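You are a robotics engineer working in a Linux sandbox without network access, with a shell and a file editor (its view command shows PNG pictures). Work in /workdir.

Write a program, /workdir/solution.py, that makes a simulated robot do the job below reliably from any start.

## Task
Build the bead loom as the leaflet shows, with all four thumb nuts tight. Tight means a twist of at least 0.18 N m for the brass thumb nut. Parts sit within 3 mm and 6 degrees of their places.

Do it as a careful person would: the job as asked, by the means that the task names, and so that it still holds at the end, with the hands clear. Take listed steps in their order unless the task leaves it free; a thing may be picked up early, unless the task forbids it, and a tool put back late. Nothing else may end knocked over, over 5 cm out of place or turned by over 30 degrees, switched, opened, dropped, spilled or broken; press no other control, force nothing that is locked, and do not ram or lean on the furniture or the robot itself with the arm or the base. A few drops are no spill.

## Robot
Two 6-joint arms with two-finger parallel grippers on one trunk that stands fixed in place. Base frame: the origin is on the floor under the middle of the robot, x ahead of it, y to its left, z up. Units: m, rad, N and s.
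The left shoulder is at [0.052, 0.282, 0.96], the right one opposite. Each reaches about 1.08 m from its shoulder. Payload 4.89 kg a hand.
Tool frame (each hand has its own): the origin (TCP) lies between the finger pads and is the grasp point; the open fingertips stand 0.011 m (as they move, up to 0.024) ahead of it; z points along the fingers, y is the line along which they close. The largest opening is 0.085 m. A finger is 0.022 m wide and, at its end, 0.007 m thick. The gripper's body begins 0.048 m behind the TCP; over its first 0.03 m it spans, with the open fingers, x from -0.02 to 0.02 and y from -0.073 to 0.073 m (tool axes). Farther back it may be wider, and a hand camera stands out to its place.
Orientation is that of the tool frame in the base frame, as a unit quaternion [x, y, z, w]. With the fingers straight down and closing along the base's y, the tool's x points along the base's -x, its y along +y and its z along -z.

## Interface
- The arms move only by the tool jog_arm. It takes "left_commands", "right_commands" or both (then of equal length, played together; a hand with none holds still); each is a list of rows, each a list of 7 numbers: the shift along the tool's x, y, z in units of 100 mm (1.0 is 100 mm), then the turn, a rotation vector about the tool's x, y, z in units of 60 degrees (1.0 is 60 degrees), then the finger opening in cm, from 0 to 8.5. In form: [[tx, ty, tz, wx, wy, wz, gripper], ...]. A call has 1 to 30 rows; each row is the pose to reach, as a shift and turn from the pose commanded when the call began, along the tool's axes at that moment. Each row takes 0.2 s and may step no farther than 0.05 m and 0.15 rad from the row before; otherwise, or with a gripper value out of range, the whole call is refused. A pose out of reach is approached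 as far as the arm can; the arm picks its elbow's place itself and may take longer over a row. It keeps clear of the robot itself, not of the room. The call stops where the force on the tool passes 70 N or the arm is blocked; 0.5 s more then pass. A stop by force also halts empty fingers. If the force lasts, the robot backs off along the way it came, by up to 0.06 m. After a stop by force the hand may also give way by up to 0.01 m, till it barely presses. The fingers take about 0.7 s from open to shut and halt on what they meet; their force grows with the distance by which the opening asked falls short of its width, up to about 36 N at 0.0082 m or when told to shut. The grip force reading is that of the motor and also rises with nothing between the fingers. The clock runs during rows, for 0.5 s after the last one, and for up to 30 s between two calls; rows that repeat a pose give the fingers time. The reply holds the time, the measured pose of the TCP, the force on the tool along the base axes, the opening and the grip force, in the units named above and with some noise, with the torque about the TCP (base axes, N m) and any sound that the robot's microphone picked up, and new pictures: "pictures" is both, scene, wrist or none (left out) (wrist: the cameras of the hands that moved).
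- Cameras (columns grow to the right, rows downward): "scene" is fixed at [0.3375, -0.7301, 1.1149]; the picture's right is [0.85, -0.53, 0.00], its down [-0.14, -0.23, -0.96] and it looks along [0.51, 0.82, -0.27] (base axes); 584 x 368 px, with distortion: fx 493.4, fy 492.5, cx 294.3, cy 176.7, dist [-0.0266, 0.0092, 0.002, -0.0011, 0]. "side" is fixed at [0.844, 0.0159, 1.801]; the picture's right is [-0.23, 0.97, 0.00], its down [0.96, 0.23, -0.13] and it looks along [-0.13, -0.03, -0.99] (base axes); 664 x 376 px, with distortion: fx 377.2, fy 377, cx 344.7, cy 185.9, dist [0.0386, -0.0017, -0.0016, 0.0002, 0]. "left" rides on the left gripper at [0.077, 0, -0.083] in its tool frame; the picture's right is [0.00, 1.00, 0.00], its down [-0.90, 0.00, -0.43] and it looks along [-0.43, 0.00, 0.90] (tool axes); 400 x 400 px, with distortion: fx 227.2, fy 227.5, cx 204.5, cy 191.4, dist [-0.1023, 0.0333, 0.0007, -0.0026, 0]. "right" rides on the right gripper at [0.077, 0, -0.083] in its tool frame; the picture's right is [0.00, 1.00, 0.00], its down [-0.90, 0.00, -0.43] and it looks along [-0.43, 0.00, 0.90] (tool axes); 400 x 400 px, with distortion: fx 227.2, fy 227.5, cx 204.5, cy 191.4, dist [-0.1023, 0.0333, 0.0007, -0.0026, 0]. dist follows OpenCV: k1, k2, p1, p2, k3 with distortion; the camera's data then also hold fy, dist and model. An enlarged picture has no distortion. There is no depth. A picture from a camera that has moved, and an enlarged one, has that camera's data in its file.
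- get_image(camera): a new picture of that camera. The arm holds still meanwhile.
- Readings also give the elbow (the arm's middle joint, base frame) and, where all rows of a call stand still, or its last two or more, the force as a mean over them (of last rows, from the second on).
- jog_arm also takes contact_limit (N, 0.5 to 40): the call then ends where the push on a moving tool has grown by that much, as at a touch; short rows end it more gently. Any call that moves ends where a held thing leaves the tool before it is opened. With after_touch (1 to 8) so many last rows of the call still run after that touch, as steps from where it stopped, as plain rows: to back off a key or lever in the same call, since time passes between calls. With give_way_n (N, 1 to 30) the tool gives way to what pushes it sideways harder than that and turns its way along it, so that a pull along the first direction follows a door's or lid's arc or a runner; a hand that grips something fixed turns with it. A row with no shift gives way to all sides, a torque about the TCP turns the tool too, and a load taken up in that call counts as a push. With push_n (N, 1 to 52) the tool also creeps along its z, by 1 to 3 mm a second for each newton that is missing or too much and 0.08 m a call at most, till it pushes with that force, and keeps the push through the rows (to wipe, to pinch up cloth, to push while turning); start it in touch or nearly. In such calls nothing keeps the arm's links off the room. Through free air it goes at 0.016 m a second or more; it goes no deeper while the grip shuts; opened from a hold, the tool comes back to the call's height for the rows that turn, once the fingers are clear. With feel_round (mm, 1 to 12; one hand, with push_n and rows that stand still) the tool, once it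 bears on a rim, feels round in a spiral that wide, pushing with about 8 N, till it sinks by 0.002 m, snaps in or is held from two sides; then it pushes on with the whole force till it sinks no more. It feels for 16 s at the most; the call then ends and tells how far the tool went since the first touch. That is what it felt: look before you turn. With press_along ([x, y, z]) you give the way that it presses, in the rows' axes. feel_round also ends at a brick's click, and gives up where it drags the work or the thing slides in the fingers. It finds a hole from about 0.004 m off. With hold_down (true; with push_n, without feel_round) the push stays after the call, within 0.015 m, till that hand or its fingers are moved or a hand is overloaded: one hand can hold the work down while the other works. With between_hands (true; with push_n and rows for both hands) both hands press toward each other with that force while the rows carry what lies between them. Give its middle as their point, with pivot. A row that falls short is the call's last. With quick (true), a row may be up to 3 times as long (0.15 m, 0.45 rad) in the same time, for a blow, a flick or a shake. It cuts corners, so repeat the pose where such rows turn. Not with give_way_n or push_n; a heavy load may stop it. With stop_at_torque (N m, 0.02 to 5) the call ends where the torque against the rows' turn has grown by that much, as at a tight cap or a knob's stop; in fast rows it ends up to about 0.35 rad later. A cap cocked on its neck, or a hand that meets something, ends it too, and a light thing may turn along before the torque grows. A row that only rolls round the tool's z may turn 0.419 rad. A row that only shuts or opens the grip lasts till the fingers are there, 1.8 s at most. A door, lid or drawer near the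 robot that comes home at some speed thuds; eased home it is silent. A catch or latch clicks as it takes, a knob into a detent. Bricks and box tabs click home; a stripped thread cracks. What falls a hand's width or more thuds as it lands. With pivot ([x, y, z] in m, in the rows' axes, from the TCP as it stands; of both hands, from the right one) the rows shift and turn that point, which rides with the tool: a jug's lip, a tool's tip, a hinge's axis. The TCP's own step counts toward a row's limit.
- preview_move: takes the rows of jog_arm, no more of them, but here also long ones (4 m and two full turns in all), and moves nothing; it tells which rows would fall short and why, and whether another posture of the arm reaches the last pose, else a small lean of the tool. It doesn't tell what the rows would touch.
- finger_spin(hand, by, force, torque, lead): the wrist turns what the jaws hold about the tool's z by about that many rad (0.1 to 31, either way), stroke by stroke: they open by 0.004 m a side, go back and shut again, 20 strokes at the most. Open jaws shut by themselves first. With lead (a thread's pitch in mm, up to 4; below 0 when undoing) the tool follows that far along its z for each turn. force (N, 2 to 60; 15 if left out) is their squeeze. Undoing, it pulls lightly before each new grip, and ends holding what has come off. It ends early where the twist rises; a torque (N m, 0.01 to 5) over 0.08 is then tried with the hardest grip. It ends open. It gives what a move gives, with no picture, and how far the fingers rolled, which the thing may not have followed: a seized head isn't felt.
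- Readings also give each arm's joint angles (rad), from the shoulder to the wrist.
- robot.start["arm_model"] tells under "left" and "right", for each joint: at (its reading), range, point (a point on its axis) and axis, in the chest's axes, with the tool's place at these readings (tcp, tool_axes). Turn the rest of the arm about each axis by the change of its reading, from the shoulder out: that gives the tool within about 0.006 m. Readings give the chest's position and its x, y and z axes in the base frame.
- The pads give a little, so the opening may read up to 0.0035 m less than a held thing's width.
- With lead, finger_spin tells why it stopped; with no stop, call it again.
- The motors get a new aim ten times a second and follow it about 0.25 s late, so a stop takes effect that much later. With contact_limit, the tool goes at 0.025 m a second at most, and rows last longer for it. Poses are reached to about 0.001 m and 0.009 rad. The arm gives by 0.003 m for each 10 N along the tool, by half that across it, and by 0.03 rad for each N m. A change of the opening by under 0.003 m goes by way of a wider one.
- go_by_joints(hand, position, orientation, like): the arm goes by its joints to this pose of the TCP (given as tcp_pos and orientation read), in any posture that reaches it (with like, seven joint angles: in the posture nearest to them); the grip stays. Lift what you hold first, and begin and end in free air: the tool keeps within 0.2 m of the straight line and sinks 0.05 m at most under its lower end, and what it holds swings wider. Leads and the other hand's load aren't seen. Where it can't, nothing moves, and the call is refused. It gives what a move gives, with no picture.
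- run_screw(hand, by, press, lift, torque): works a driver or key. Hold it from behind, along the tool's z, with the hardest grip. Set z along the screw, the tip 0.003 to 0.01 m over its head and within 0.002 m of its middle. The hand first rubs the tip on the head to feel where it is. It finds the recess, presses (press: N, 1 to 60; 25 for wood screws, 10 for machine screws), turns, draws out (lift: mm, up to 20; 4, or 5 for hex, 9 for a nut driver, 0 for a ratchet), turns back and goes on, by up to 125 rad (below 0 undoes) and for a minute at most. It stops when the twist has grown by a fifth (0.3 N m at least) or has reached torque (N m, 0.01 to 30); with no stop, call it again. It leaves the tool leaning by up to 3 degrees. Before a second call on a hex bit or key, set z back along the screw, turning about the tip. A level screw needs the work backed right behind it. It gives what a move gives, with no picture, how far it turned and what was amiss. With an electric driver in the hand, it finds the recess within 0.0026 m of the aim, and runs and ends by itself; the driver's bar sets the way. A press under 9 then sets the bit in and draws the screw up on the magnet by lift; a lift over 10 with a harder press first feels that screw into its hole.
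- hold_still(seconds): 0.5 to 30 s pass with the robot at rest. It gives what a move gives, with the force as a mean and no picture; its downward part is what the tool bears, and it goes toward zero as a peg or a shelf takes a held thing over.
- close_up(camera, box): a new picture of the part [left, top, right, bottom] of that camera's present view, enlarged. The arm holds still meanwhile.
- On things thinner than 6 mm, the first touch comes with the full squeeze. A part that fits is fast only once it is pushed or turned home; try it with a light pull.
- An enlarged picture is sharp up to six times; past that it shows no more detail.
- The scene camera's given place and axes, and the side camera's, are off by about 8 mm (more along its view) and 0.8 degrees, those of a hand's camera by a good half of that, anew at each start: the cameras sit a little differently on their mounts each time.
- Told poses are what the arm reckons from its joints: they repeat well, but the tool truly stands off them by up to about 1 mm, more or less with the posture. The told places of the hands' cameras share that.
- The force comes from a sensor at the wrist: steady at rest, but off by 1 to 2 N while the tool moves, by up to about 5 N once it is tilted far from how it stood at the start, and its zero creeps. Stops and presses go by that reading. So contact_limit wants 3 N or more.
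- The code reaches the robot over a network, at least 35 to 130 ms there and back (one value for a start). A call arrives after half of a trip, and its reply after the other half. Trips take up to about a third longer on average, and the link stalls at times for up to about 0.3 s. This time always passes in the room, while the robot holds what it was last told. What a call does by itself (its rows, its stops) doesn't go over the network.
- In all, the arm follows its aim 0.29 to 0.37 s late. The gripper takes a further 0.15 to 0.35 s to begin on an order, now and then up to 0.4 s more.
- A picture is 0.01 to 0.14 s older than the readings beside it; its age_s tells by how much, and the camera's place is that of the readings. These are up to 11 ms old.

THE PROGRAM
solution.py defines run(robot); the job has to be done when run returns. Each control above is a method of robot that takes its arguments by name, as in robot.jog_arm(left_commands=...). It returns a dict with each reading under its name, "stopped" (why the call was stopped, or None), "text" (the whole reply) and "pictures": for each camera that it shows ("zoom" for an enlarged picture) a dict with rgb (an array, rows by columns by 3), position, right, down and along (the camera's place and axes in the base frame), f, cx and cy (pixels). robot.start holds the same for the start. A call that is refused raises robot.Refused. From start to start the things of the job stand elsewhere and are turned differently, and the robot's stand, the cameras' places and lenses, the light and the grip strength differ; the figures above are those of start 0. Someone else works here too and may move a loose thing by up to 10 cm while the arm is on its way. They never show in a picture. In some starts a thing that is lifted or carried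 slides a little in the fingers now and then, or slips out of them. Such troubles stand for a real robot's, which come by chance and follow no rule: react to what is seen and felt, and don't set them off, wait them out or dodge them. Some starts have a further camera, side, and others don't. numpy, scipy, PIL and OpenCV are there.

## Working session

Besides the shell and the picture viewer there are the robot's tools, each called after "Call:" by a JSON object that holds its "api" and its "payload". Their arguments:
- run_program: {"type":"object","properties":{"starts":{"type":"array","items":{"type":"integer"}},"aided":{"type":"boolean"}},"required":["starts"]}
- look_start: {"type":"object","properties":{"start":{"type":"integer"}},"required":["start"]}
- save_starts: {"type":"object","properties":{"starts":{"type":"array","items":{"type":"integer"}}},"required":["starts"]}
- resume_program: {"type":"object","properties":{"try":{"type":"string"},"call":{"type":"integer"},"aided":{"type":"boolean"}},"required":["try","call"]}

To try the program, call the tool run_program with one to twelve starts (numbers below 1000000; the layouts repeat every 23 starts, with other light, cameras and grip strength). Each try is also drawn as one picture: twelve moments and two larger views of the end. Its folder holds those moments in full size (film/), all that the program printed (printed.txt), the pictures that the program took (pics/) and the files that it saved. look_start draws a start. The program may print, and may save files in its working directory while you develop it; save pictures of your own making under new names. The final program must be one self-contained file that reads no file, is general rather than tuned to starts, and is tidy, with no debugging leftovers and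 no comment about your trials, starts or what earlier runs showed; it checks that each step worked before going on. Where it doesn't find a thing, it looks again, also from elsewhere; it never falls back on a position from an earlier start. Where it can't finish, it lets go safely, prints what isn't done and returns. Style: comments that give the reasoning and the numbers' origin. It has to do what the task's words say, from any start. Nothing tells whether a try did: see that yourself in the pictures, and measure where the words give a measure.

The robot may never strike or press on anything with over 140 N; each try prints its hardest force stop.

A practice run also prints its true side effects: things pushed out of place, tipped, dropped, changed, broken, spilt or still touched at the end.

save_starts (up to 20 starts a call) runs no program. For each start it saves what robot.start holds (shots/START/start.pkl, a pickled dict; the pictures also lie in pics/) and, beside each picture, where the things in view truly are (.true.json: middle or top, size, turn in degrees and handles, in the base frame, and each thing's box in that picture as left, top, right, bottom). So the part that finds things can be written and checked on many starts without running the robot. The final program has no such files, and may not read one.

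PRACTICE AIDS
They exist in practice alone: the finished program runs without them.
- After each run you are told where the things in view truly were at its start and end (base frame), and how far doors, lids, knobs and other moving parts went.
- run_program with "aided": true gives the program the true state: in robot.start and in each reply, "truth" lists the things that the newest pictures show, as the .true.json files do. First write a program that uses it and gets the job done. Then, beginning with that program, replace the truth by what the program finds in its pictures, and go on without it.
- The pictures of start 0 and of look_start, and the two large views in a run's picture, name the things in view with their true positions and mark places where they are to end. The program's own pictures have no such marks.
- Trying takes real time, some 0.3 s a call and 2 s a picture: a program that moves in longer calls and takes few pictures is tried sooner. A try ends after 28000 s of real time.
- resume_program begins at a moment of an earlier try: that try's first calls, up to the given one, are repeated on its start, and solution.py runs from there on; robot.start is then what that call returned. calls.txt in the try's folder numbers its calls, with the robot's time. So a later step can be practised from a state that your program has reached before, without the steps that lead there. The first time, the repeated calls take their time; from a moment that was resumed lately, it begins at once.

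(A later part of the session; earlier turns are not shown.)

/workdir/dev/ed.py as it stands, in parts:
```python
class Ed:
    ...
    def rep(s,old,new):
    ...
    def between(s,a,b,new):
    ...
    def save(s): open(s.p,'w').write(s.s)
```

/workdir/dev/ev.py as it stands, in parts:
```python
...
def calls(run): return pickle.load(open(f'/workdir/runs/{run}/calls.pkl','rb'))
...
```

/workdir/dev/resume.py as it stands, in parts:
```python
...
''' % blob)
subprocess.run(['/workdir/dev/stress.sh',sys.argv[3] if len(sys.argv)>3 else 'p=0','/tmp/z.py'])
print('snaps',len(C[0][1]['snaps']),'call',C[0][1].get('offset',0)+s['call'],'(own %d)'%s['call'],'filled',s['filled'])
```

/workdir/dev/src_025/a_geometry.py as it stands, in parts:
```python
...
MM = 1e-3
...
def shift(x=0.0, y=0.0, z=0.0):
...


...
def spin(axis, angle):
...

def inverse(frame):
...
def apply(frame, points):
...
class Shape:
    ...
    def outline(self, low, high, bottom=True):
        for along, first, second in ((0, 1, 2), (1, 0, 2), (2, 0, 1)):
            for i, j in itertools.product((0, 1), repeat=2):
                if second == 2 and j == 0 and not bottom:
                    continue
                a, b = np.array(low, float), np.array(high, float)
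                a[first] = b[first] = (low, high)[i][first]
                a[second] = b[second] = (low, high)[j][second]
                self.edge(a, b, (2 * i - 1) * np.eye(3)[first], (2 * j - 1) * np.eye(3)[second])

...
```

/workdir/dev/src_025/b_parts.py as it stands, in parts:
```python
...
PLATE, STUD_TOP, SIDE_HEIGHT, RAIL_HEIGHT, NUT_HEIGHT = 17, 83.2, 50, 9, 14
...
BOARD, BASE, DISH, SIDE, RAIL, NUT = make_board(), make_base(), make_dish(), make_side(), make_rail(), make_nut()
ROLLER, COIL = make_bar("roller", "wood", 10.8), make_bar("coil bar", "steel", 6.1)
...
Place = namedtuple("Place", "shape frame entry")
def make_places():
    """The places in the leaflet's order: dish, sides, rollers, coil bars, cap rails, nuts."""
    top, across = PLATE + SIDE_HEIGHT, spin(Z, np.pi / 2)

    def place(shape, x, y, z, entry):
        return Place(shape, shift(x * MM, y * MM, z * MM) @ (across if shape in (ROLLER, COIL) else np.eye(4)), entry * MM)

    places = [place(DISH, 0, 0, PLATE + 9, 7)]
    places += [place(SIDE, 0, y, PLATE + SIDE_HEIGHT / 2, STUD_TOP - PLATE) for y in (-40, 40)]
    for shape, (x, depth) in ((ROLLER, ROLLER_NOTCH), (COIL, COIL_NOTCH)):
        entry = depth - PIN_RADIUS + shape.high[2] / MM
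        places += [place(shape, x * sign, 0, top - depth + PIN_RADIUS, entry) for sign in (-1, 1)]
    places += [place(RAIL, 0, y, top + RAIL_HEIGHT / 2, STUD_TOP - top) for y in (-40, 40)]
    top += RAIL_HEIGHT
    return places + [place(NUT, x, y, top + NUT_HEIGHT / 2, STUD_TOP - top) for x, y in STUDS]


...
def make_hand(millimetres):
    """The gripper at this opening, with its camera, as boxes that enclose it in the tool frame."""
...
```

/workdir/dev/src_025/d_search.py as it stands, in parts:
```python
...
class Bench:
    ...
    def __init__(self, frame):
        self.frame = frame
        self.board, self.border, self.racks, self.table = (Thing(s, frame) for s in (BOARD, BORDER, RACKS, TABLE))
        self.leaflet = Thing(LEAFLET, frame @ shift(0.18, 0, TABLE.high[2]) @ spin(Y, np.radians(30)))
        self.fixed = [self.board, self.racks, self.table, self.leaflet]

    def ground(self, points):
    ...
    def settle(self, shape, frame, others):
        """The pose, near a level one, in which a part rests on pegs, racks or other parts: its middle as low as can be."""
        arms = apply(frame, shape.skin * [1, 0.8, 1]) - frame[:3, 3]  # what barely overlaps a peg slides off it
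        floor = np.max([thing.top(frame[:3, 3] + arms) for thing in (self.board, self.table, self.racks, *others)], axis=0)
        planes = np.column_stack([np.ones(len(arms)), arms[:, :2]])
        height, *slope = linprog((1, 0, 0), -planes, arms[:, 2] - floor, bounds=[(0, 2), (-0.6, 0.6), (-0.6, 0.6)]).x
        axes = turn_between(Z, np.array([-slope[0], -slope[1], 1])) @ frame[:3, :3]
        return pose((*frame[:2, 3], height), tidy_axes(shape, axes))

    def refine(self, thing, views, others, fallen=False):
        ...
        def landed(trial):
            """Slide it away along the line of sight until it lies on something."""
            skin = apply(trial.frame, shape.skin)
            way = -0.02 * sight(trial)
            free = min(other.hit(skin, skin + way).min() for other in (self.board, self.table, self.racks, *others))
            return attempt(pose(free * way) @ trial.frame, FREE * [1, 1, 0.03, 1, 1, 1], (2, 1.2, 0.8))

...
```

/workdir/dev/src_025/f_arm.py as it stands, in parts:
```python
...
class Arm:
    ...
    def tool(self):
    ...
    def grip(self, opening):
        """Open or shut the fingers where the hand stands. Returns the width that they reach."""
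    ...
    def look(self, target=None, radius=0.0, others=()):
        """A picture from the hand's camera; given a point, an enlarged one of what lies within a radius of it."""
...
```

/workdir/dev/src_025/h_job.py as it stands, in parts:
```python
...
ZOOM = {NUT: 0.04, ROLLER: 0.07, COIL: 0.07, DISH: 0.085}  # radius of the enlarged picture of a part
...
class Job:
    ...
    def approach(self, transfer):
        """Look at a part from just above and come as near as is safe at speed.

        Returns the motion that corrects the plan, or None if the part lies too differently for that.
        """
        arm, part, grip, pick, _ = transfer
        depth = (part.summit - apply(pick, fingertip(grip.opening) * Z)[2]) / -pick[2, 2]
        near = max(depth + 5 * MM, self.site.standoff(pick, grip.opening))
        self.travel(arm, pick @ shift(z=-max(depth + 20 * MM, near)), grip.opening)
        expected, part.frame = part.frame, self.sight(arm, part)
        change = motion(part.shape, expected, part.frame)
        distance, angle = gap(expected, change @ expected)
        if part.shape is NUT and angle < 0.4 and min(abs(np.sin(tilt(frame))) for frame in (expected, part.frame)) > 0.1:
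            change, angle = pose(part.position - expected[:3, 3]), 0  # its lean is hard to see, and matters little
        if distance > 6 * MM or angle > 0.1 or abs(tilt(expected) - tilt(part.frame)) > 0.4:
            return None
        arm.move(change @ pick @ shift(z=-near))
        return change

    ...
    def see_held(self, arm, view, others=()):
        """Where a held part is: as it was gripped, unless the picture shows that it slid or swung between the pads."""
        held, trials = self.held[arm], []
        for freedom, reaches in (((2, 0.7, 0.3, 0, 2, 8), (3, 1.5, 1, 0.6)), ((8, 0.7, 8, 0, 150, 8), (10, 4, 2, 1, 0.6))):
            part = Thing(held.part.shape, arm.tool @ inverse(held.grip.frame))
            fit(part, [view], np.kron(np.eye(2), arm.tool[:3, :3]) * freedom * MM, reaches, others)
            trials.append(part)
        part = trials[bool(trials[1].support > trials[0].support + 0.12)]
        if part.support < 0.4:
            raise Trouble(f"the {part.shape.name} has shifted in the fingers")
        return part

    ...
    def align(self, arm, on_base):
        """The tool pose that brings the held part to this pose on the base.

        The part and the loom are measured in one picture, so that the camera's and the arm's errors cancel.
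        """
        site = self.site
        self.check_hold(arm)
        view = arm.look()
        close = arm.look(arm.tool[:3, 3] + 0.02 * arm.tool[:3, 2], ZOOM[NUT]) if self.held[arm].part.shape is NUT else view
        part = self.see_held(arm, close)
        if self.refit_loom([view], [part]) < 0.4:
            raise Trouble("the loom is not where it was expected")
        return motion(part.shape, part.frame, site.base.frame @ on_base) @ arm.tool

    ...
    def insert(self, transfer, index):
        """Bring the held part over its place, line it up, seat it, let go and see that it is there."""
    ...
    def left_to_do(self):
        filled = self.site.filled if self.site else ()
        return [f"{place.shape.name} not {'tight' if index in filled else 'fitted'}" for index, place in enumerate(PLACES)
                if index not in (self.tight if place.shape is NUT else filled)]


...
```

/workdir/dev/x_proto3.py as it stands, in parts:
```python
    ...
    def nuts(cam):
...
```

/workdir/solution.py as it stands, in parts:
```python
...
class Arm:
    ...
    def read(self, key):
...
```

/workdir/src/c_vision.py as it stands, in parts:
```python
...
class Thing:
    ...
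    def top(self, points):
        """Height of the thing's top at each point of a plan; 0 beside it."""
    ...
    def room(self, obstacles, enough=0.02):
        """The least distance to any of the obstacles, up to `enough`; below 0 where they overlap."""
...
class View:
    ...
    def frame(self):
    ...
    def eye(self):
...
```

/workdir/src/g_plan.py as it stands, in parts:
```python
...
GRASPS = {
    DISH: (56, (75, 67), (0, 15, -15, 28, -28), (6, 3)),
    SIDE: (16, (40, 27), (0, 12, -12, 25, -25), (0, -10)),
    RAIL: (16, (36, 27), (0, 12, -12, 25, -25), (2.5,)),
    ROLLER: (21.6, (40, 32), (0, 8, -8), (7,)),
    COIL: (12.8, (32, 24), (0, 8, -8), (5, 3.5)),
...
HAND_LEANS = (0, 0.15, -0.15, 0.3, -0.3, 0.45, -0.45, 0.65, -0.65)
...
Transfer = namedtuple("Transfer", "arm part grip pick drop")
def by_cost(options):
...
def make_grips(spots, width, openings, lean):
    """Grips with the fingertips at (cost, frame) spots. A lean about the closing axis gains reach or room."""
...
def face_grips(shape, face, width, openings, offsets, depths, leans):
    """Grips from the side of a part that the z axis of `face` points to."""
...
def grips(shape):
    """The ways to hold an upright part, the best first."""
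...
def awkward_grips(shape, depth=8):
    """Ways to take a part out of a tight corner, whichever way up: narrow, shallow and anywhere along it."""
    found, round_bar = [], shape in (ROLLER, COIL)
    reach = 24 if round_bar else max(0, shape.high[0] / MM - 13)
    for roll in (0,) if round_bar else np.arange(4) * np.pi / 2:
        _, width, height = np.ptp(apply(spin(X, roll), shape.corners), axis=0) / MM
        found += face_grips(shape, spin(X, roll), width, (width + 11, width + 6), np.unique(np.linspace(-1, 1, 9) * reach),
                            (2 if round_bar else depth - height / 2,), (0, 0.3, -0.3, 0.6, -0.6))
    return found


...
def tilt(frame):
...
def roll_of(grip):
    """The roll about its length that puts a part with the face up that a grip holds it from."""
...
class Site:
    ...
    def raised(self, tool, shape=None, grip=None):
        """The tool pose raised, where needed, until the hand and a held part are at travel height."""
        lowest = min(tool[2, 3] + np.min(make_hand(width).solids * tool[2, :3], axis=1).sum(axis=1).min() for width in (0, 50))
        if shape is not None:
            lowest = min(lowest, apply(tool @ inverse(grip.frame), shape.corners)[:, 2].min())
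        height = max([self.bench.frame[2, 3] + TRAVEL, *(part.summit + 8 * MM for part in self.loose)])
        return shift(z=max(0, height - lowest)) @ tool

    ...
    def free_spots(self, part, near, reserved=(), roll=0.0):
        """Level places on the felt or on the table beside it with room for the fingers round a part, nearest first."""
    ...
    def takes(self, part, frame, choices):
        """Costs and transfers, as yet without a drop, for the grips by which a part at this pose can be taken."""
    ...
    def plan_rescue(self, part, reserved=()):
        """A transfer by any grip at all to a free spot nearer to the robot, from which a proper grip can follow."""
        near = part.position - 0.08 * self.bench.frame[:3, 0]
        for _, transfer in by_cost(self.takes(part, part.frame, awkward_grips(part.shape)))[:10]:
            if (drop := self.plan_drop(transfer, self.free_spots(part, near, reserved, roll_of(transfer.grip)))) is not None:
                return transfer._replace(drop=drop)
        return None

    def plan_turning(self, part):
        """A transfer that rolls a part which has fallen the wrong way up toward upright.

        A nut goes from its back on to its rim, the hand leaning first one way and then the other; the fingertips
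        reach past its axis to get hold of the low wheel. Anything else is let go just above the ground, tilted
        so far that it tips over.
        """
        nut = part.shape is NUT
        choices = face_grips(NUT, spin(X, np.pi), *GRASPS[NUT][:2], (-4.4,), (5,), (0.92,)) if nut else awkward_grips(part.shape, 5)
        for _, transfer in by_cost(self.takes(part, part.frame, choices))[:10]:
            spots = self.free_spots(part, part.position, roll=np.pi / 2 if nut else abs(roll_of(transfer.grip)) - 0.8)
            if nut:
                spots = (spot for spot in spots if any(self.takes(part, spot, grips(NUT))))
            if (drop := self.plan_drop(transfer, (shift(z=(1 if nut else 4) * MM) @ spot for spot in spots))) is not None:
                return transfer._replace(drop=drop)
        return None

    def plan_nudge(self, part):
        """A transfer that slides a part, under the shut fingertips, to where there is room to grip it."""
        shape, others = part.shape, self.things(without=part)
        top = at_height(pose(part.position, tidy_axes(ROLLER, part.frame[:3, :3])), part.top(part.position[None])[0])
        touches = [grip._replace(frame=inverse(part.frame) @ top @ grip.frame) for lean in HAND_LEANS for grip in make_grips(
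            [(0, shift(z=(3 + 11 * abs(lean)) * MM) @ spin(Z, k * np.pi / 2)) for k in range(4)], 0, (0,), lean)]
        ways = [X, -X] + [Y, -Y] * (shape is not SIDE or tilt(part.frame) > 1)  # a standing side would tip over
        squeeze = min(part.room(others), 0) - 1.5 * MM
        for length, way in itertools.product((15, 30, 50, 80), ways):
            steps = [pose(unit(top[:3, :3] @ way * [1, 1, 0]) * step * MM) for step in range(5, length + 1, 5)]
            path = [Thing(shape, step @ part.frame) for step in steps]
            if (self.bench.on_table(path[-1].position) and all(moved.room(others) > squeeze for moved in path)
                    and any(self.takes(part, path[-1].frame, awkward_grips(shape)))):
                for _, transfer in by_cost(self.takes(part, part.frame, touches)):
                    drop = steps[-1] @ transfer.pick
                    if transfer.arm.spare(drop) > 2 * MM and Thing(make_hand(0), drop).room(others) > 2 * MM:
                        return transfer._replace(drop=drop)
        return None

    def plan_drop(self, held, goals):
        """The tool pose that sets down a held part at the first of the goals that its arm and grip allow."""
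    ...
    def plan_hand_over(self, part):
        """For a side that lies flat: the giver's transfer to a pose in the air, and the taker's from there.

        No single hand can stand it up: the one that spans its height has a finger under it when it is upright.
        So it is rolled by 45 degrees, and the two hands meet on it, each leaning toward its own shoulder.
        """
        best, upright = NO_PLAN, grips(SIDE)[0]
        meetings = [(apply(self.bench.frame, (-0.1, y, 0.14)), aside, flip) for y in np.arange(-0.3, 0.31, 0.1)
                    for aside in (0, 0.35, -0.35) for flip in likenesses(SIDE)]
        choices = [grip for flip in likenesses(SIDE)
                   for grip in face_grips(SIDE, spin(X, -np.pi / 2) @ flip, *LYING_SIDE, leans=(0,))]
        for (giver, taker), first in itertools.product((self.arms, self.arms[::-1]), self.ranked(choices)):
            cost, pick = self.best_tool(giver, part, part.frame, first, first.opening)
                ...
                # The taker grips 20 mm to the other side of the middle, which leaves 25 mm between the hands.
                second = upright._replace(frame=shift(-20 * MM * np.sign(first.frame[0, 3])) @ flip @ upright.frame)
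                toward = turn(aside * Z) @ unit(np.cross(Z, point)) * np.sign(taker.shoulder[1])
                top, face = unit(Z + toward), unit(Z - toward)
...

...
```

```bash
cd /workdir; cp -r src dev/src_028; dev/build.sh; cat dev/build.sh; wc solution.py; awk 'length>120{print FILENAME": "FNR": "length}' src/*.py | tr '\n' ';'; python3 - <<'E'
import ast,re,collections
s=open('/workdir/solution.py').read(); t=ast.parse(s)
names=collections.Counter(re.findall(r'\w+',s))
for n in ast.walk(t):
    if isinstance(n,(ast.FunctionDef,ast.ClassDef)) and names[n.name]<2: print('unused def',n.name)
    if isinstance(n,ast.Name) and isinstance(n.ctx,ast.Store) and names[n.id]<2: print('unused var',n.id)
    if isinstance(n,ast.alias) and names[n.asname or n.name]<2: print('unused import',n.name)
    if isinstance(n,ast.Attribute) and isinstance(n.ctx,ast.Store) and names[n.attr]<2: print('unused attr',n.attr)
for f in ast.walk(t):
    if isinstance(f,ast.FunctionDef):
        loads={n.id for n in ast.walk(f) if isinstance(n,ast.Name) and isinstance(n.ctx,ast.Load)}
        for n in ast.walk(f):
            if isinstance(n,ast.Name) and isinstance(n.ctx,ast.Store) and n.id not in loads and n.id!='_': print('local',f.name,n.id)
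        for a in f.args.args:
            if a.arg not in loads and a.arg!='self': print('arg',f.name,a.arg)
E
head -20 solution.py
```

```text
#!/bin/bash
# build.sh [extra files]: concatenates the sources (and development extras) into solution.py
cd /workdir; cat src/*.py "$@" > solution.py; python3 -m py_compile solution.py
  2074  13980 109643 solution.py
src/b_parts.py: 151: 123;src/d_search.py: 131: 123;src/d_search.py: 133: 123;src/g_plan.py: 66: 123;src/g_plan.py: 129: 127;src/g_plan.py: 243: 125;src/g_plan.py: 255: 132;src/g_plan.py: 260: 122;src/g_plan.py: 268: 125;src/g_plan.py: 315: 121;src/h_job.py: 202: 121;src/h_job.py: 232: 123;src/h_job.py: 306: 123;src/h_job.py: 527: 122;unused def run
local outline along
import copy
import itertools
from collections import Counter, namedtuple
from functools import cached_property, lru_cache

import cv2
import numpy as np
from scipy.ndimage import map_coordinates
from scipy.optimize import linprog
from scipy.spatial import cKDTree
from scipy.spatial.transform import Rotation

MM = 1e-3
X, Y, Z = np.eye(3)


# ---------------------------------------------------------------- rigid poses
def turn(vector):
    return Rotation.from_rotvec(vector).as_matrix()
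```

```bash
cd /workdir; cat > /tmp/e.py <<'E'
import sys; sys.path.insert(0,'/workdir/dev')
from ed import Ed
Ed('a_geometry.py').rep('''import copy
''','''"""Builds the bead loom as its leaflet shows: dish, sides, rollers, coil bars, cap rails and four thumb nuts.

The hand cameras survey the board, and each part is found by its colour and then fitted to the pictures' edges
with a model of its shape. A planner picks the arm and the grip that have reach and room. Every part is looked at
again just before it is gripped, lined up with the loom in one picture, lowered by feel and seen to be in place.
Whatever goes wrong raises Trouble; the hands are then freed, the board is surveyed anew and the work goes on.

The sections build on each other: poses, part models, pictures, finding things, arms, planning, the job.
"""
import copy
''').rep('for along, first, second in ((0, 1, 2), (1, 0, 2), (2, 0, 1)):','for first, second in ((1, 2), (0, 2), (0, 1)):').save()
Ed('b_parts.py').rep('''        return Place(shape, shift(x * MM, y * MM, z * MM) @ (across if shape in (ROLLER, COIL) else np.eye(4)), entry * MM)
''','''        yaw = np.pi / 2 if shape in (ROLLER, COIL) else 0
        return Place(shape, shift(x * MM, y * MM, z * MM) @ spin(Z, yaw), entry * MM)
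''').rep('''    top, across = PLATE + SIDE_HEIGHT, spin(Z, np.pi / 2)

    def place''','''    def place''').rep('''    places = [place(DISH''','''    top = PLATE + SIDE_HEIGHT
    places = [place(DISH''').save()
Ed('d_search.py').rep('''        """The pose, near a level one, in which a part rests on pegs, racks or other parts: its middle as low as can be."""
''','''        """The nearly level pose in which a part rests on pegs, racks or other parts: its middle as low as can be."""
''').rep('''        floor = np.max([thing.top(frame[:3, 3] + arms) for thing in (self.board, self.table, self.racks, *others)], axis=0)
''','''        floor = np.max([thing.top(frame[:3, 3] + arms) for thing in (*self.grounds, *others)], axis=0)
''').rep('''for other in (self.board, self.table, self.racks, *others))''','''for other in (*self.grounds, *others))''').rep('''        self.fixed = [self.board, self.racks, self.table, self.leaflet]
''','''        self.grounds = [self.board, self.racks, self.table]
        self.fixed = [*self.grounds, self.leaflet]
''').save()
Ed('g_plan.py').rep('''    reach = 24 if round_bar else max(0, shape.high[0] / MM - 13)
''','''    offsets = np.unique(np.linspace(-1, 1, 9) * (24 if round_bar else max(0, shape.high[0] / MM - 13)))
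''').rep('''(width + 11, width + 6), np.unique(np.linspace(-1, 1, 9) * reach),
''','''(width + 11, width + 6), offsets,
''').rep('''        lowest = min(tool[2, 3] + np.min(make_hand(width).solids * tool[2, :3], axis=1).sum(axis=1).min() for width in (0, 50))
''','''        boxes = np.concatenate([make_hand(width).solids for width in (0, 50)])
        lowest = tool[2, 3] + np.min(boxes * tool[2, :3], axis=1).sum(axis=1).min()
''').rep('''            if (drop := self.plan_drop(transfer, self.free_spots(part, near, reserved, roll_of(transfer.grip)))) is not None:
''','''            spots = self.free_spots(part, near, reserved, roll_of(transfer.grip))
            if (drop := self.plan_drop(transfer, spots)) is not None:
''').between('''    def plan_turning(self, part):''','''    def plan_nudge''','''    def plan_turning(self, part):
        """A transfer that rolls a part which has fallen the wrong way up toward upright."""
        if part.shape is NUT:
            # From its back on to its rim, the hand leaning 0.92 rad one way and then 0.65 rad the other. The
            # fingertips reach 4.4 mm past its axis: enough to hold the low wheel, yet clear of the ground at the end.
            choices = face_grips(NUT, spin(X, np.pi), *GRASPS[NUT][:2], offsets=(-4.4,), depths=(5,), leans=(0.92,))
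        else:
            # It is let go on one edge, tilted by 0.8 rad, which is well past the 0.5 rad at which a rail tips over.
            choices = awkward_grips(part.shape, depth=5)
        for _, transfer in by_cost(self.takes(part, part.frame, choices))[:10]:
            if part.shape is NUT:
                spots = (shift(z=MM) @ spot for spot in self.free_spots(part, part.position, roll=np.pi / 2)
                         if any(self.takes(part, spot, grips(NUT))))
            else:
                roll = abs(roll_of(transfer.grip)) - 0.8
                spots = (shift(z=4 * MM) @ spot for spot in self.free_spots(part, part.position, roll=roll))
            if (drop := self.plan_drop(transfer, spots)) is not None:
                return transfer._replace(drop=drop)
        return None

''').rep('''        touches = [grip._replace(frame=inverse(part.frame) @ top @ grip.frame) for lean in HAND_LEANS for grip in make_grips(
            [(0, shift(z=(3 + 11 * abs(lean)) * MM) @ spin(Z, k * np.pi / 2)) for k in range(4)], 0, (0,), lean)]
''','''        touches = []
        for lean, yaw in itertools.product(HAND_LEANS, np.arange(4) * np.pi / 2):
            spot = inverse(part.frame) @ top @ shift(z=(3 + 11 * abs(lean)) * MM) @ spin(Z, yaw)
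            touches += make_grips([(0, spot)], 0, (0,), lean)
''').rep('''                second = upright._replace(frame=shift(-20 * MM * np.sign(first.frame[0, 3])) @ flip @ upright.frame)
''','''                second = upright._replace(frame=shift(-0.02 * np.sign(first.frame[0, 3])) @ flip @ upright.frame)
''').save()
Ed('h_job.py').rep('''        if part.shape is NUT and angle < 0.4 and min(abs(np.sin(tilt(frame))) for frame in (expected, part.frame)) > 0.1:
''','''        leaning = all(abs(np.sin(tilt(frame))) > 0.1 for frame in (expected, part.frame))
        if part.shape is NUT and leaning and angle < 0.4:
''').rep('''        for freedom, reaches in (((2, 0.7, 0.3, 0, 2, 8), (3, 1.5, 1, 0.6)), ((8, 0.7, 8, 0, 150, 8), (10, 4, 2, 1, 0.6))):
''','''        firm = (2, 0.7, 0.3, 0, 2, 8), (3, 1.5, 1, 0.6)  # freedom in mm and mrad along the tool's axes, and reaches
        loose = (8, 0.7, 8, 0, 150, 8), (10, 4, 2, 1, 0.6)
        for freedom, reaches in (firm, loose):
''').rep('''        view = arm.look()
        close = arm.look(arm.tool[:3, 3] + 0.02 * arm.tool[:3, 2], ZOOM[NUT]) if self.held[arm].part.shape is NUT else view
''','''        view = close = arm.look()
        if self.held[arm].part.shape is NUT:
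            close = arm.look(apply(arm.tool, 0.02 * Z), ZOOM[NUT])
''').rep('''        return [f"{place.shape.name} not {'tight' if index in filled else 'fitted'}" for index, place in enumerate(PLACES)
                if index not in (self.tight if place.shape is NUT else filled)]
''','''        return [f"{place.shape.name} not {'tight' if index in filled else 'fitted'}"
                for index, place in enumerate(PLACES) if index not in (self.tight if place.shape is NUT else filled)]
''').save()
E
python3 /tmp/e.py; awk 'length>120{print FILENAME": "FNR": "$0}' src/*.py; dev/build.sh dev/x_dev.py; cd dev; timeout 500 python3 dry.py > d4.txt; diff <(cut -d' ' -f1,6- d3.txt | sed -E 's/[0-9]+s worst [0-9]+//; s/worst [0-9]+//') <(cut -d' ' -f1,6- d4.txt| sed -E 's/[0-9]+s worst [0-9]+//; s/worst [0-9]+//') | cut -c1-700 | head; grep -c TROUBLE d4.txt
```

```text
src/g_plan.py: 322:                     best = (total, (Transfer(giver, part, first, pick, give), Transfer(taker, part, second, take, None)))
14c14
< 13  L dish(-74,75) sp169/180 PARK(-79,420) | L side(-162,227) sp283/80 PARK(0,500) | R nut(-153,-93) sp136/233 PARK(-140,-399) | L nut(-105,-34) sp158/114 PARK(-9,200) | L base(46,13) sp47/151 PARK(-104,-21) | L dish(-79,420) sp197/147 | L side(0,500) sp98/105 | L side(120,390) g0.85 lean0.79 sp44/152 HANDOVER u45 ok | L roll(75,309) sp49/94 | L roll(-59,309) sp185/185 | R coil(-59,-306) sp147/87 | R coil(75,-306) g0.08 lean0.25 sp24/41 | R rail(0,-240) sp68/9 | R rail(0,-190) sp49/73 | L nut(-88,192) sp208/89 | L nut(-9,200) sp130/128 | R nut(-140,-399) sp252/102 | R nut(77,-378) sp31/41
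---
> 13  L dish(-74,75) sp169/180 PARK(-79,420) | L side(-162,227) sp283/80 PARK(0,500) | R nut(-153,-93) sp136/233 PARK(-140,-399) | L nut(-105,-34) sp158/114 PARK(-9,200) | L base(46,13) sp47/151 PARK(-104,-21) | L dish(-79,420) sp197/147 | L side(0,500) sp98/105 | L side(120,390) g0.85 lean0.79 sp44/152 HANDOVER u45 ok | L roll(75,309) sp49/94 | L roll(-59,309) sp185/185 | R coil(-59,-306) sp147/87 | R coil(75,-306) g0.08 lean0.25 sp24/41 | R rail(0,-240) g0.12 sp79/16 | R rail(0,-190) sp49/73 | L nut(-88,192) sp208/89 | L nut(-9,200) sp130/128 | R nut(-140,-399) sp252/102 | R nut(77,-378) sp31/41
0
```

```bash
cd /workdir; cat > /tmp/e.py <<'E'
import sys; sys.path.insert(0,'/workdir/dev')
from ed import Ed
Ed('g_plan.py').rep('''                    best = (total, (Transfer(giver, part, first, pick, give), Transfer(taker, part, second, take, None)))
''','''                    giving, taking = Transfer(giver, part, first, pick, give), Transfer(taker, part, second, take, None)
                    best = (total, (giving, taking))
''').save()
E
python3 /tmp/e.py; awk 'length>120{print FILENAME": "FNR": "$0}' src/*.py; dev/build.sh dev/x_dev.py
```

```text
(no output)
```

Call:
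{"api": "run_program", "payload": {"starts": [65,60,61,62,64], "aided": true}}

```text
start 65: the program ran to its end; ended at 947 s after 412 calls; force stops 0; side effects: none; picture: runs/029_start65/film.png
truly, at the start (base frame, m): bead loom base middle [0.875, -0.025, 0.792], turned -90.0 degrees; teal bead dish middle [0.725, -0.003, 0.759], turned -178.0 degrees; notched loom side middle [0.81, 0.165, 0.775], turned 0.0 degrees; loom cap rail middle [0.81, -0.215, 0.762], turned 0.0 degrees; warp roller middle [0.885, 0.284, 0.766], turned -90.0 degrees; coil bar middle [0.885, -0.331, 0.766], turned -90.0 degrees; notched loom side middle [0.81, 0.22, 0.775], turned 0.0 degrees; loom cap rail middle [0.81, -0.265, 0.762], turned 0.0 degrees; warp roller middle [0.75, 0.284, 0.766], turned -90.0 degrees; coil bar middle [0.75, -0.331, 0.766], turned -90.0 degrees; brass thumb nut middle [0.62, 0.037, 0.747], turned -107.0 degrees; brass thumb nut middle [0.623, -0.216, 0.747], turned -45.0 degrees; brass thumb nut middle [0.715, -0.399, 0.747], turned 140.0 degrees; brass thumb nut middle [0.789, 0.092, 0.757], turned -73.0 degrees; blue bead board middle [0.81, -0.025, 0.753], turned -90.0 degrees
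truly, at the end (base frame, m): bead loom base middle [0.803, -0.018, 0.792], turned -90.0 degrees; teal bead dish middle [0.803, -0.019, 0.776], turned -90.0 degrees; notched loom side middle [0.763, -0.018, 0.792], turned -91.0 degrees; loom cap rail middle [0.763, -0.018, 0.821], turned 90.0 degrees; warp roller middle [0.804, 0.094, 0.791], turned -90.0 degrees; coil bar middle [0.802, -0.098, 0.811], turned -90.0 degrees; notched loom side middle [0.843, -0.019, 0.792], turned -91.0 degrees; loom cap rail middle [0.842, -0.019, 0.821], turned 90.0 degrees; warp roller middle [0.802, -0.13, 0.791], turned -90.0 degrees; coil bar middle [0.803, 0.061, 0.811], turned -90.0 degrees; brass thumb nut middle [0.763, 0.032, 0.833], turned 32.0 degrees; brass thumb nut middle [0.843, -0.069, 0.833], turned 110.0 degrees; brass thumb nut middle [0.763, -0.068, 0.833], turned 31.0 degrees; brass thumb nut middle [0.843, 0.031, 0.833], turned 78.0 degrees
Trouble: the dish is not where it was expected.
Trouble: the roller is not where it was expected.
The loom is built and all four nuts are tight.
t 947.4 calls 413 cpu 61

start 60: the program ran to its end; ended at 901 s after 389 calls; force stops 0; side effects: none; picture: runs/029_start60/film.png
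truly, at the start (base frame, m): bead loom base middle [0.875, 0.125, 0.792], turned -90.0 degrees; teal bead dish middle [0.726, 0.016, 0.759], turned -132.0 degrees; notched loom side middle [0.81, 0.315, 0.775], turned 0.0 degrees; loom cap rail middle [0.81, -0.065, 0.762], turned 0.0 degrees; warp roller middle [0.885, 0.434, 0.766], turned -90.0 degrees; coil bar middle [0.885, -0.181, 0.766], turned -90.0 degrees; notched loom side middle [0.81, 0.37, 0.775], turned 0.0 degrees; loom cap rail middle [0.81, -0.115, 0.762], turned 0.0 degrees; warp roller middle [0.75, 0.434, 0.766], turned -90.0 degrees; coil bar middle [0.75, -0.181, 0.766], turned -90.0 degrees; brass thumb nut middle [0.635, 0.108, 0.749], turned 60.0 degrees; brass thumb nut middle [0.711, 0.109, 0.757], turned -62.0 degrees; brass thumb nut middle [0.792, -0.267, 0.747], turned 107.0 degrees; brass thumb nut middle [0.678, 0.254, 0.757], turned -179.0 degrees; blue bead board middle [0.81, 0.125, 0.753], turned -90.0 degrees
truly, at the end (base frame, m): bead loom base middle [0.743, 0.115, 0.792], turned -90.0 degrees; teal bead dish middle [0.743, 0.116, 0.776], turned -90.0 degrees; notched loom side middle [0.784, 0.115, 0.792], turned -90.0 degrees; loom cap rail middle [0.704, 0.115, 0.821], turned 90.0 degrees; warp roller middle [0.744, 0.004, 0.791], turned -90.0 degrees; coil bar middle [0.744, 0.036, 0.811], turned -90.0 degrees; notched loom side middle [0.704, 0.115, 0.792], turned -90.0 degrees; loom cap rail middle [0.783, 0.115, 0.821], turned 90.0 degrees; warp roller middle [0.743, 0.228, 0.791], turned -90.0 degrees; coil bar middle [0.744, 0.196, 0.811], turned -90.0 degrees; brass thumb nut middle [0.783, 0.166, 0.833], turned -108.0 degrees; brass thumb nut middle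 [0.704, 0.065, 0.833], turned 76.0 degrees; brass thumb nut middle [0.703, 0.165, 0.833], turned -131.0 degrees; brass thumb nut middle [0.784, 0.066, 0.833], turned -50.0 degrees
Trouble: the dish is not where it was expected.
The loom is built and all four nuts are tight.
t 901.2 calls 390 cpu 49

start 61: the program ran to its end; ended at 1019 s after 440 calls; force stops 0; side effects: none; picture: runs/029_start61/film.png
truly, at the start (base frame, m): bead loom base middle [0.875, -0.025, 0.792], turned -90.0 degrees; teal bead dish middle [0.735, 0.05, 0.759], turned -90.0 degrees; notched loom side middle [0.81, 0.165, 0.775], turned 0.0 degrees; loom cap rail middle [0.81, -0.215, 0.762], turned 0.0 degrees; warp roller middle [0.885, 0.284, 0.766], turned -90.0 degrees; coil bar middle [0.885, -0.331, 0.766], turned -90.0 degrees; notched loom side middle [0.931, 0.368, 0.765], turned -17.0 degrees; loom cap rail middle [0.81, -0.265, 0.762], turned 0.0 degrees; warp roller middle [0.75, 0.284, 0.766], turned -90.0 degrees; coil bar middle [0.75, -0.331, 0.766], turned -90.0 degrees; brass thumb nut middle [0.691, -0.14, 0.757], turned -14.0 degrees; brass thumb nut middle [0.637, -0.261, 0.751], turned 84.0 degrees; brass thumb nut middle [0.662, 0.075, 0.757], turned -173.0 degrees; brass thumb nut middle [0.617, 0.036, 0.747], turned 121.0 degrees; blue bead board middle [0.81, -0.025, 0.753], turned -90.0 degrees
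truly, at the end (base frame, m): bead loom base middle [0.804, -0.021, 0.792], turned -90.0 degrees; teal bead dish middle [0.805, -0.021, 0.776], turned -90.0 degrees; notched loom side middle [0.844, -0.022, 0.792], turned -90.0 degrees; loom cap rail middle [0.765, -0.021, 0.821], turned 90.0 degrees; warp roller middle [0.803, -0.134, 0.791], turned -91.0 degrees; coil bar middle [0.804, 0.058, 0.811], turned -91.0 degrees; notched loom side middle [0.765, -0.021, 0.792], turned -90.0 degrees; loom cap rail middle [0.845, -0.021, 0.821], turned 90.0 degrees; warp roller middle [0.804, 0.09, 0.791], turned -91.0 degrees; coil bar middle [0.804, -0.102, 0.811], turned -91.0 degrees; brass thumb nut middle [0.765, 0.029, 0.833], turned 147.0 degrees; brass thumb nut middle [0.764, -0.071, 0.833], turned -71.0 degrees; brass thumb nut middle [0.844, -0.072, 0.833], turned -47.0 degrees; brass thumb nut middle [0.845, 0.028, 0.833], turned -85.0 degrees
Trouble: the left arm was stopped (stopped in row 7 (left hand): the held thing left the tool; the commanded pose is now the measured one).
Trouble: the side is not where it was expected.
Trouble: the right arm was stopped (stopped in row 21 (right hand): the held thing left the tool; the commanded pose is now the measured one).
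The loom is built and all four nuts are tight.
t 1019.2 calls 441 cpu 80

start 62: the program ran to its end; ended at 881 s after 381 calls; force stops 0; side effects: none; picture: runs/029_start62/film.png
truly, at the start (base frame, m): bead loom base middle [0.875, -0.025, 0.792], turned -90.0 degrees; teal bead dish middle [0.656, -0.131, 0.759], turned 69.0 degrees; notched loom side middle [0.81, 0.165, 0.775], turned 0.0 degrees; loom cap rail middle [0.81, -0.215, 0.762], turned 0.0 degrees; warp roller middle [0.885, 0.284, 0.766], turned -90.0 degrees; coil bar middle [0.885, -0.331, 0.766], turned -90.0 degrees; notched loom side middle [0.757, 0.355, 0.765], turned 179.0 degrees; loom cap rail middle [0.81, -0.265, 0.762], turned 0.0 degrees; warp roller middle [0.75, 0.284, 0.766], turned -90.0 degrees; coil bar middle [0.75, -0.331, 0.766], turned -90.0 degrees; brass thumb nut middle [0.756, -0.107, 0.757], turned -3.0 degrees; brass thumb nut middle [0.625, -0.029, 0.747], turned 21.0 degrees; brass thumb nut middle [0.653, -0.32, 0.757], turned 53.0 degrees; brass thumb nut middle [0.632, 0.02, 0.749], turned 67.0 degrees; blue bead board middle [0.81, -0.025, 0.753], turned -90.0 degrees
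truly, at the end (base frame, m): bead loom base middle [0.803, -0.018, 0.792], turned -93.0 degrees; teal bead dish middle [0.803, -0.019, 0.776], turned 88.0 degrees; notched loom side middle [0.763, -0.017, 0.792], turned -92.0 degrees; loom cap rail middle [0.763, -0.017, 0.821], turned 88.0 degrees; warp roller middle [0.799, -0.131, 0.791], turned -92.0 degrees; coil bar middle [0.806, 0.061, 0.811], turned -92.0 degrees; notched loom side middle [0.843, -0.02, 0.792], turned 88.0 degrees; loom cap rail middle [0.843, -0.02, 0.821], turned 88.0 degrees; warp roller middle [0.808, 0.093, 0.791], turned -92.0 degrees; coil bar middle [0.801, -0.099, 0.811], turned -92.0 degrees; brass thumb nut middle [0.846, 0.03, 0.833], turned 113.0 degrees; brass thumb nut middle [0.766, 0.034, 0.833], turned 150.0 degrees; brass thumb nut middle [0.841, -0.07, 0.833], turned -141.0 degrees; brass thumb nut middle [0.761, -0.066, 0.833], turned -131.0 degrees
Trouble: the nut is not where it was expected.
The loom is built and all four nuts are tight.
t 880.5 calls 382 cpu 52

start 64: the program ran to its end; ended at 898 s after 374 calls; force stops 0; side effects: none; picture: runs/029_start64/film.png
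truly, at the start (base frame, m): bead loom base middle [0.875, 0.025, 0.792], turned -90.0 degrees; teal bead dish middle [0.703, -0.072, 0.759], turned 1.0 degrees; notched loom side middle [0.81, 0.215, 0.775], turned 0.0 degrees; loom cap rail middle [0.81, -0.165, 0.762], turned 0.0 degrees; warp roller middle [0.885, 0.334, 0.766], turned -90.0 degrees; coil bar middle [0.885, -0.281, 0.766], turned -90.0 degrees; notched loom side middle [0.81, 0.27, 0.775], turned 0.0 degrees; loom cap rail middle [0.81, -0.215, 0.762], turned 0.0 degrees; warp roller middle [0.75, 0.334, 0.766], turned -90.0 degrees; coil bar middle [0.75, -0.281, 0.766], turned -90.0 degrees; brass thumb nut middle [0.758, -0.332, 0.757], turned 104.0 degrees; brass thumb nut middle [0.628, 0.077, 0.747], turned -143.0 degrees; brass thumb nut middle [0.661, 0.016, 0.757], turned -102.0 degrees; brass thumb nut middle [0.636, 0.201, 0.751], turned -82.0 degrees; blue bead board middle [0.81, 0.025, 0.753], turned -90.0 degrees
truly, at the end (base frame, m): bead loom base middle [0.804, 0.019, 0.792], turned -89.0 degrees; teal bead dish middle [0.804, 0.018, 0.776], turned 91.0 degrees; notched loom side middle [0.765, 0.019, 0.792], turned -89.0 degrees; loom cap rail middle [0.765, 0.018, 0.821], turned 91.0 degrees; warp roller middle [0.806, -0.093, 0.791], turned -89.0 degrees; coil bar middle [0.806, -0.061, 0.811], turned -90.0 degrees; notched loom side middle [0.845, 0.019, 0.792], turned -89.0 degrees; loom cap rail middle [0.845, 0.019, 0.821], turned 91.0 degrees; warp roller middle [0.804, 0.131, 0.791], turned -90.0 degrees; coil bar middle [0.805, 0.098, 0.811], turned -90.0 degrees; brass thumb nut middle [0.765, -0.031, 0.833], turned -78.0 degrees; brass thumb nut middle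 [0.844, 0.069, 0.833], turned -18.0 degrees; brass thumb nut middle [0.845, -0.031, 0.833], turned 44.0 degrees; brass thumb nut middle [0.764, 0.069, 0.833], turned 55.0 degrees
Trouble: the nut has tilted in the fingers.
The loom is built and all four nuts are tight.
t 898.0 calls 375 cpu 38
```

```bash
cd /workdir; ls runs/029_start65; for s in 65 60 61 62 64; do echo == $s; grep -B3 -m40 "!!" runs/029_start$s/log.txt | grep -vE "^ {0,4}!!|^--" | cut -c1-200 | head -14; grep -E "stop_at_torque': 0.27" runs/029_start$s/log.txt | grep -oE "Tz [-0-9.]+.{0,30}" | cut -c1-10 | tr '\n' ' '; echo; done
```

```text
calls.pkl
calls.txt
film
film.png
log.txt
pics
printed.txt
solution.py
== 65
    #75 t=149.3 L 6rows  [655.1 -25.6 885.1] F [ 1.3 -0.8  0.6] Tz 0.020 w 66.7 j -1.13 
    > sight left dish@[690.2 -24.5 780.1] yaw -90.0 tilt 134.2 s=0.95 err [-12.8  -0.5  21.1] true yaw -89.0 tilt 0
      #76 t=None close_up {'camera': 'left', 'box': [63, 88, 248, 273]}
      !! the dish is not where it was expected
  #157 t=315.2 L 21rows  [749.8 283.5 818.8] F [-0.5 -0.5  0.6] Tz 0.000 w 39.9 j -0.00 
  > sight left roller@[749.8 283.6 766.1] yaw -0.3 tilt 0.0 s=0.80 err [-52.2  68.6   5.1] true yaw -163.0 tilt 65
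    #158 t=None close_up {'camera': 'left', 'box': [117, 110, 311, 304]}
Tz -0.260  Tz -0.160  Tz -0.210  Tz -0.160  
== 60
        #26 t=58.4 R 7rows  [725.8  15.4 803. ] F [-0.6  0.   0. ] Tz 0.010 w 75.2 j -0.42 
        > sight right dish@[725.9  15.1 759.2] yaw 47.6 tilt 0.0 s=0.83 err [-20.1 -22.9   0.2] true yaw -132.0 tilt 0
          #27 t=None close_up {'camera': 'right', 'box': [73, 91, 329, 348]}
          !! the dish is not where it was expected
        !! the dish is not where it was expected
      !! the dish is not where it was expected
Tz -0.120  Tz -0.160  Tz -0.240  Tz -0.210  
== 61
< fetch = True 
> insert [left side@[931.6 366.9 765.8] yaw 162.5 tilt 0.0 s=0.89 err [  0.6  -1.1 -11.2] true yaw -17.0 tilt 0 cost 0.00 lean 0.00] 2
  #88 t=176.6 L 17rows  [919.5 336.3 897.1] F [ 0.4 -1.5 -0.5] Tz 0.020 w 0.0 j -0.47 STOP stopped in row 7 (left hand): the held thing left the tool; the comman
    #114 t=249.1 L 17rows  [904.5 315.6 853. ] F [-2.9 -2.5  1.6] Tz -0.040 w 26.8 j -0.38 
    > sight left side@[930.4 354.7 777.9] yaw -24.6 tilt 147.9 s=0.43 err [-10.6 -44.3  29.9] true yaw -18.0 tilt 90
      #115 t=None get_image {'camera': 'left'}
      !! the side is not where it was expected
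< fetch = True 
> start_nut [right nut@[ 670.2 -265.9  757.8] yaw 5.4 tilt 0.0 s=0.83 err [  0.2   0.1 -11.2] true yaw 74.0 tilt 0 cost 0.00 lean 0.00] 11
  #379 t=873.8 R 30rows  [ 717.4 -169.3  884.1] F [-0.1  0.8 -0.2] Tz 0.000 w 0.0 j -1.35 STOP stopped in row 21 (right hand): the held thing left the tool; the comm
Tz -0.180  Tz -0.190  Tz -0.230  Tz -0.150  
== 62
        #27 t=66.2 L 22rows  [ 755.4 -107.6  806. ] F [-1.  -0.2  0.6] Tz 0.030 w 42.5 j 0.05 
        > sight left nut@[ 755.8 -107.5  757.4] yaw 4.5 tilt 0.0 s=0.90 err [-11.2 -63.5   0.4] true yaw -24.0 tilt 0
          #28 t=None close_up {'camera': 'left', 'box': [148, 150, 269, 272]}
          !! the nut is not where it was expected
        !! the nut is not where it was expected
      !! the nut is not where it was expected
Tz -0.030  Tz -0.010  Tz 0.000 w Tz -0.060  
== 64
    > see_held right . = nut@[767.4 -30.5 867.7] yaw -177.4 tilt 5.2 s=0.95 err [0.4 0.5 0.7] true yaw -60.0 tilt 4 
    > refit_loom . . = 0.7908 base@[805.4  19.3 750.1] yaw 90.3 tilt 0.0 s=0.82 err [ 0.4 -0.7  0.1] true yaw -90.0 tilt 0
  < align = T[762.1 -31.  855.5]/2.5/5.3 
Tz -0.220  Tz -0.210  Tz -0.170  Tz -0.190  
```

```bash
cd /workdir; for s in 62 60; do echo == $s; grep -B3 -A2 -E "stop_at_torque': 0.27" runs/029_start$s/log.txt | sed -E "s/ +/ /g; s/stopped in row/row/; s/'stop_at_torque'/T/" | cut -c1-150 | head -28; done; python3 - <<'E'
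import pickle
C=pickle.load(open('/workdir/runs/029_start62/calls.pkl','rb'))
for m,a,r in C:
    if a.get('stop_at_torque')==0.27: print(r['stopped'])
E
```

```text
== 62
 #247 t=509.6 L 16rows [847.3 29.5 854.7] F [-0.4 0.2 0.8] Tz 0.030 w 34.4 j 2.85 
 #248 t=513.0 L 15rows {T: 0.12} [847.2 30.3 854.5] F [-0.5 -0.5 1.5] Tz -0.120 w 25.6 j -0.93 STOP row 12 (left hand): the torque grew by the amount 
 #249 t=516.4 L 12rows [847.3 30.4 854.5] F [-0.1 0.5 0.5] Tz 0.020 w 35.3 j 2.85 
 #250 t=521.3 L 30rows {T: 0.27} [847.3 30.2 854.6] F [0.1 0.5 0.8] Tz -0.030 w 25.2 j 2.49 STOP row 12 (left hand): the torque grew by the amount ask
 #251 t=522.6 L 1rows [847.3 30.3 854.6] F [0.5 0. 0.9] Tz 0.020 w 35.6 j 2.49 
 #252 t=523.7 L 2rows [847.7 30. 879.5] F [-0.8 0.3 0.1] Tz 0.010 w 35.6 j 2.49 
--
 #283 t=613.5 R 16rows [842.8 -69.6 855.3] F [-0.3 0.2 0.3] Tz 0.000 w 34.4 j -2.85 
 #284 t=617.1 R 15rows {T: 0.12} [842.5 -69.3 854.9] F [0.1 0.7 0.5] Tz -0.010 w 25.6 j 1.36 STOP row 13 (right hand): the torque grew by the amount a
 #285 t=620.6 R 13rows [843.1 -70.5 854.5] F [ 0.8 0.2 -0.1] Tz 0.020 w 35.3 j -2.85 
 #286 t=623.5 R 30rows {T: 0.27} [843.2 -70.2 854.8] F [0.6 0.1 0.6] Tz -0.010 w 25.2 j -2.72 STOP row 6 (right hand): the torque grew by the amount a
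 #287 t=624.7 R 1rows [843.2 -70.2 854.8] F [0.6 0.8 0.6] Tz 0.010 w 35.6 j -2.72 
 #288 t=625.8 R 2rows [843.1 -70.2 880.1] F [ 0.2 0. -0.5] Tz 0.010 w 35.6 j -2.72 
--
 #318 t=715.1 L 16rows [766.7 32.9 854.7] F [0.6 0.4 0.8] Tz 0.020 w 34.7 j 2.85 
 #319 t=718.8 L 15rows {T: 0.12} [766.3 32.2 854.7] F [-1.8 -0.2 0.6] Tz 0.050 w 25.6 j -0.80 STOP row 12 (left hand): the torque grew by the amount a
 #320 t=722.1 L 11rows [767.4 33.6 854.5] F [-0.1 -0.4 0.3] Tz 0.000 w 35.3 j 2.87 
 #321 t=726.9 L 30rows {T: 0.27} [766.3 32.7 854.6] F [-0.7 -0.3 0.2] Tz 0.000 w 25.6 j 2.63 STOP row 8 (left hand): the torque grew by the amount ask
 #322 t=728.1 L 1rows [766.3 32.7 854.6] F [-0.3 0.5 -0.3] Tz 0.020 w 35.6 j 2.63 
 #323 t=729.2 L 2rows [766.5 32.7 879.4] F [0.8 0.1 0.3] Tz 0.010 w 35.6 j 2.63 
--
 #369 t=854.2 R 16rows [761.6 -66.9 854.9] F [ 0.4 0.1 -0.8] Tz 0.010 w 35.3 j -2.85 
 #370 t=856.5 R 15rows {T: 0.12} [761.2 -67.3 855. ] F [0. 0.7 0.3] Tz -0.020 w 25.6 j -1.83 STOP row 5 (right hand): the torque grew by the amount as
 #371 t=858.5 R 5rows [761.9 -66.5 855. ] F [ 0.3 0.7 -0.1] Tz 0.010 w 35.3 j -2.85 
 #372 t=863.2 R 30rows {T: 0.27} [762.1 -67.3 855. ] F [ 0. -0.1 0.6] Tz -0.060 w 25.2 j -2.35 STOP row 15 (right hand): the torque grew by the amount
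 #373 t=864.5 R 1rows [762.2 -67.3 855. ] F [-0.3 0.3 0.1] Tz 0.000 w 35.6 j -2.35 
 #374 t=865.5 R 2rows [762.1 -67.3 880.2] F [-0.4 0.6 0.2] Tz 0.010 w 35.6 j -2.35 
== 60
 #257 t=534.3 L 16rows [784.5 66.3 854.7] F [-0.3 -0.8 0. ] Tz -0.030 w 34.9 j 2.85 
 #258 t=537.8 L 15rows {T: 0.12} [784.4 66.5 854.4] F [ 0.4 -0.8 -0.8] Tz -0.040 w 25.6 j -0.80 STOP row 11 (left hand): the torque grew by the amount
 #259 t=541.1 L 11rows [784.3 66.4 854.3] F [ 0.1 -0.8 -0.1] Tz 0.010 w 35.3 j 2.86 
 #260 t=545.2 L 30rows {T: 0.27} [784.4 66.5 854.3] F [ 0.3 -1.6 0.1] Tz -0.120 w 26.0 j 2.65 STOP row 8 (left hand): the torque grew by the amount as
 #261 t=546.5 L 1rows [784.4 66.5 854.3] F [-0.4 -0.7 1. ] Tz 0.020 w 35.7 j 2.65 
 #262 t=547.6 L 2rows [784.5 66.3 879.7] F [ 0. 0. -0.1] Tz -0.010 w 35.7 j 2.65 
--
 #306 t=667.6 L 16rows [783.8 165.8 855.4] F [-0.2 -0.4 -0.1] Tz 0.010 w 34.9 j 2.85 
 #307 t=671.4 L 15rows {T: 0.12} [783.7 165.8 854.6] F [-0.2 -0.7 0. ] Tz -0.180 w 25.2 j -1.40 STOP row 13 (left hand): the torque grew by the amount
 #308 t=675.2 L 13rows [783.4 166.6 854.7] F [-0.8 -0.6 -0.1] Tz -0.010 w 34.9 j 2.86 
 #309 t=677.9 L 30rows {T: 0.27} [783.1 166.4 855. ] F [-0.2 -1.5 0.1] Tz -0.160 w 25.2 j 2.71 STOP row 6 (left hand): the torque grew by the amount a
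 #310 t=680.0 L 1rows [783.1 166.4 855. ] F [ 0.6 -1.6 0.5] Tz -0.010 w 37.2 j 2.72 
 #311 t=681.1 L 2rows [783.2 166.3 879.9] F [-1.1 -1.4 0. ] Tz -0.030 w 35.3 j 2.72 
--
 #342 t=773.6 R 16rows [704.6 65.1 854.7] F [-0.6 1.1 0.2] Tz 0.000 w 34.9 j -2.85 
 #343 t=777.0 R 15rows {T: 0.12} [704.1 65.1 854.6] F [0.5 0.6 1. ] Tz -0.020 w 25.2 j 0.96 STOP row 13 (right hand): the torque grew by the amount as
 #344 t=780.5 R 12rows [704.1 65.2 854.3] F [0.6 0.5 0. ] Tz -0.020 w 34.9 j -2.86 
 #345 t=783.4 R 30rows {T: 0.27} [704. 65.1 854.4] F [ 0.3 1.2 -0.5] Tz -0.240 w 25.2 j -2.67 STOP row 7 (right hand): the torque grew by the amount a
 #346 t=785.2 R 1rows [704. 65.1 854.4] F [-0.1 1.2 -0.2] Tz -0.020 w 35.3 j -2.68 
 #347 t=786.3 R 2rows [703.9 65. 879.4] F [ 0.7 0.9 -0.8] Tz -0.030 w 35.3 j -2.68 
--
 #376 t=871.5 R 16rows [703.5 164.9 854.7] F [1.3 0.1 0.9] Tz -0.010 w 34.9 j -2.85 
 #377 t=874.9 R 15rows {T: 0.12} [703.5 164.6 854.4] F [0.9 1.2 0.1] Tz 0.010 w 25.2 j 1.00 STOP row 13 (right hand): the torque grew by the amount as
 #378 t=878.4 R 12rows [703.3 164.7 854.5] F [0.6 0.8 0.3] Tz -0.020 w 34.9 j -2.89 
 #379 t=882.6 R 30rows {T: 0.27} [703.4 164.8 854.6] F [0.4 1.1 0.6] Tz -0.210 w 25.2 j -2.62 STOP row 9 (right hand): the torque grew by the amount a
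 #380 t=883.9 R 1rows [703.4 164.8 854.7] F [0. 1.1 0.8] Tz -0.020 w 35.3 j -2.62 
 #381 t=885.0 R 2rows [703.3 164.6 879.5] F [ 0.7 -0.1 -0.1] Tz -0.040 w 35.3 j -2.62 
stopped in row 12 (left hand): the torque grew by the amount asked; the commanded pose is now the measured one
stopped in row 6 (right hand): the torque grew by the amount asked; the commanded pose is now the measured one
stopped in row 8 (left hand): the torque grew by the amount asked; the commanded pose is now the measured one
stopped in row 15 (right hand): the torque grew by the amount asked; the commanded pose is now the measured one
```

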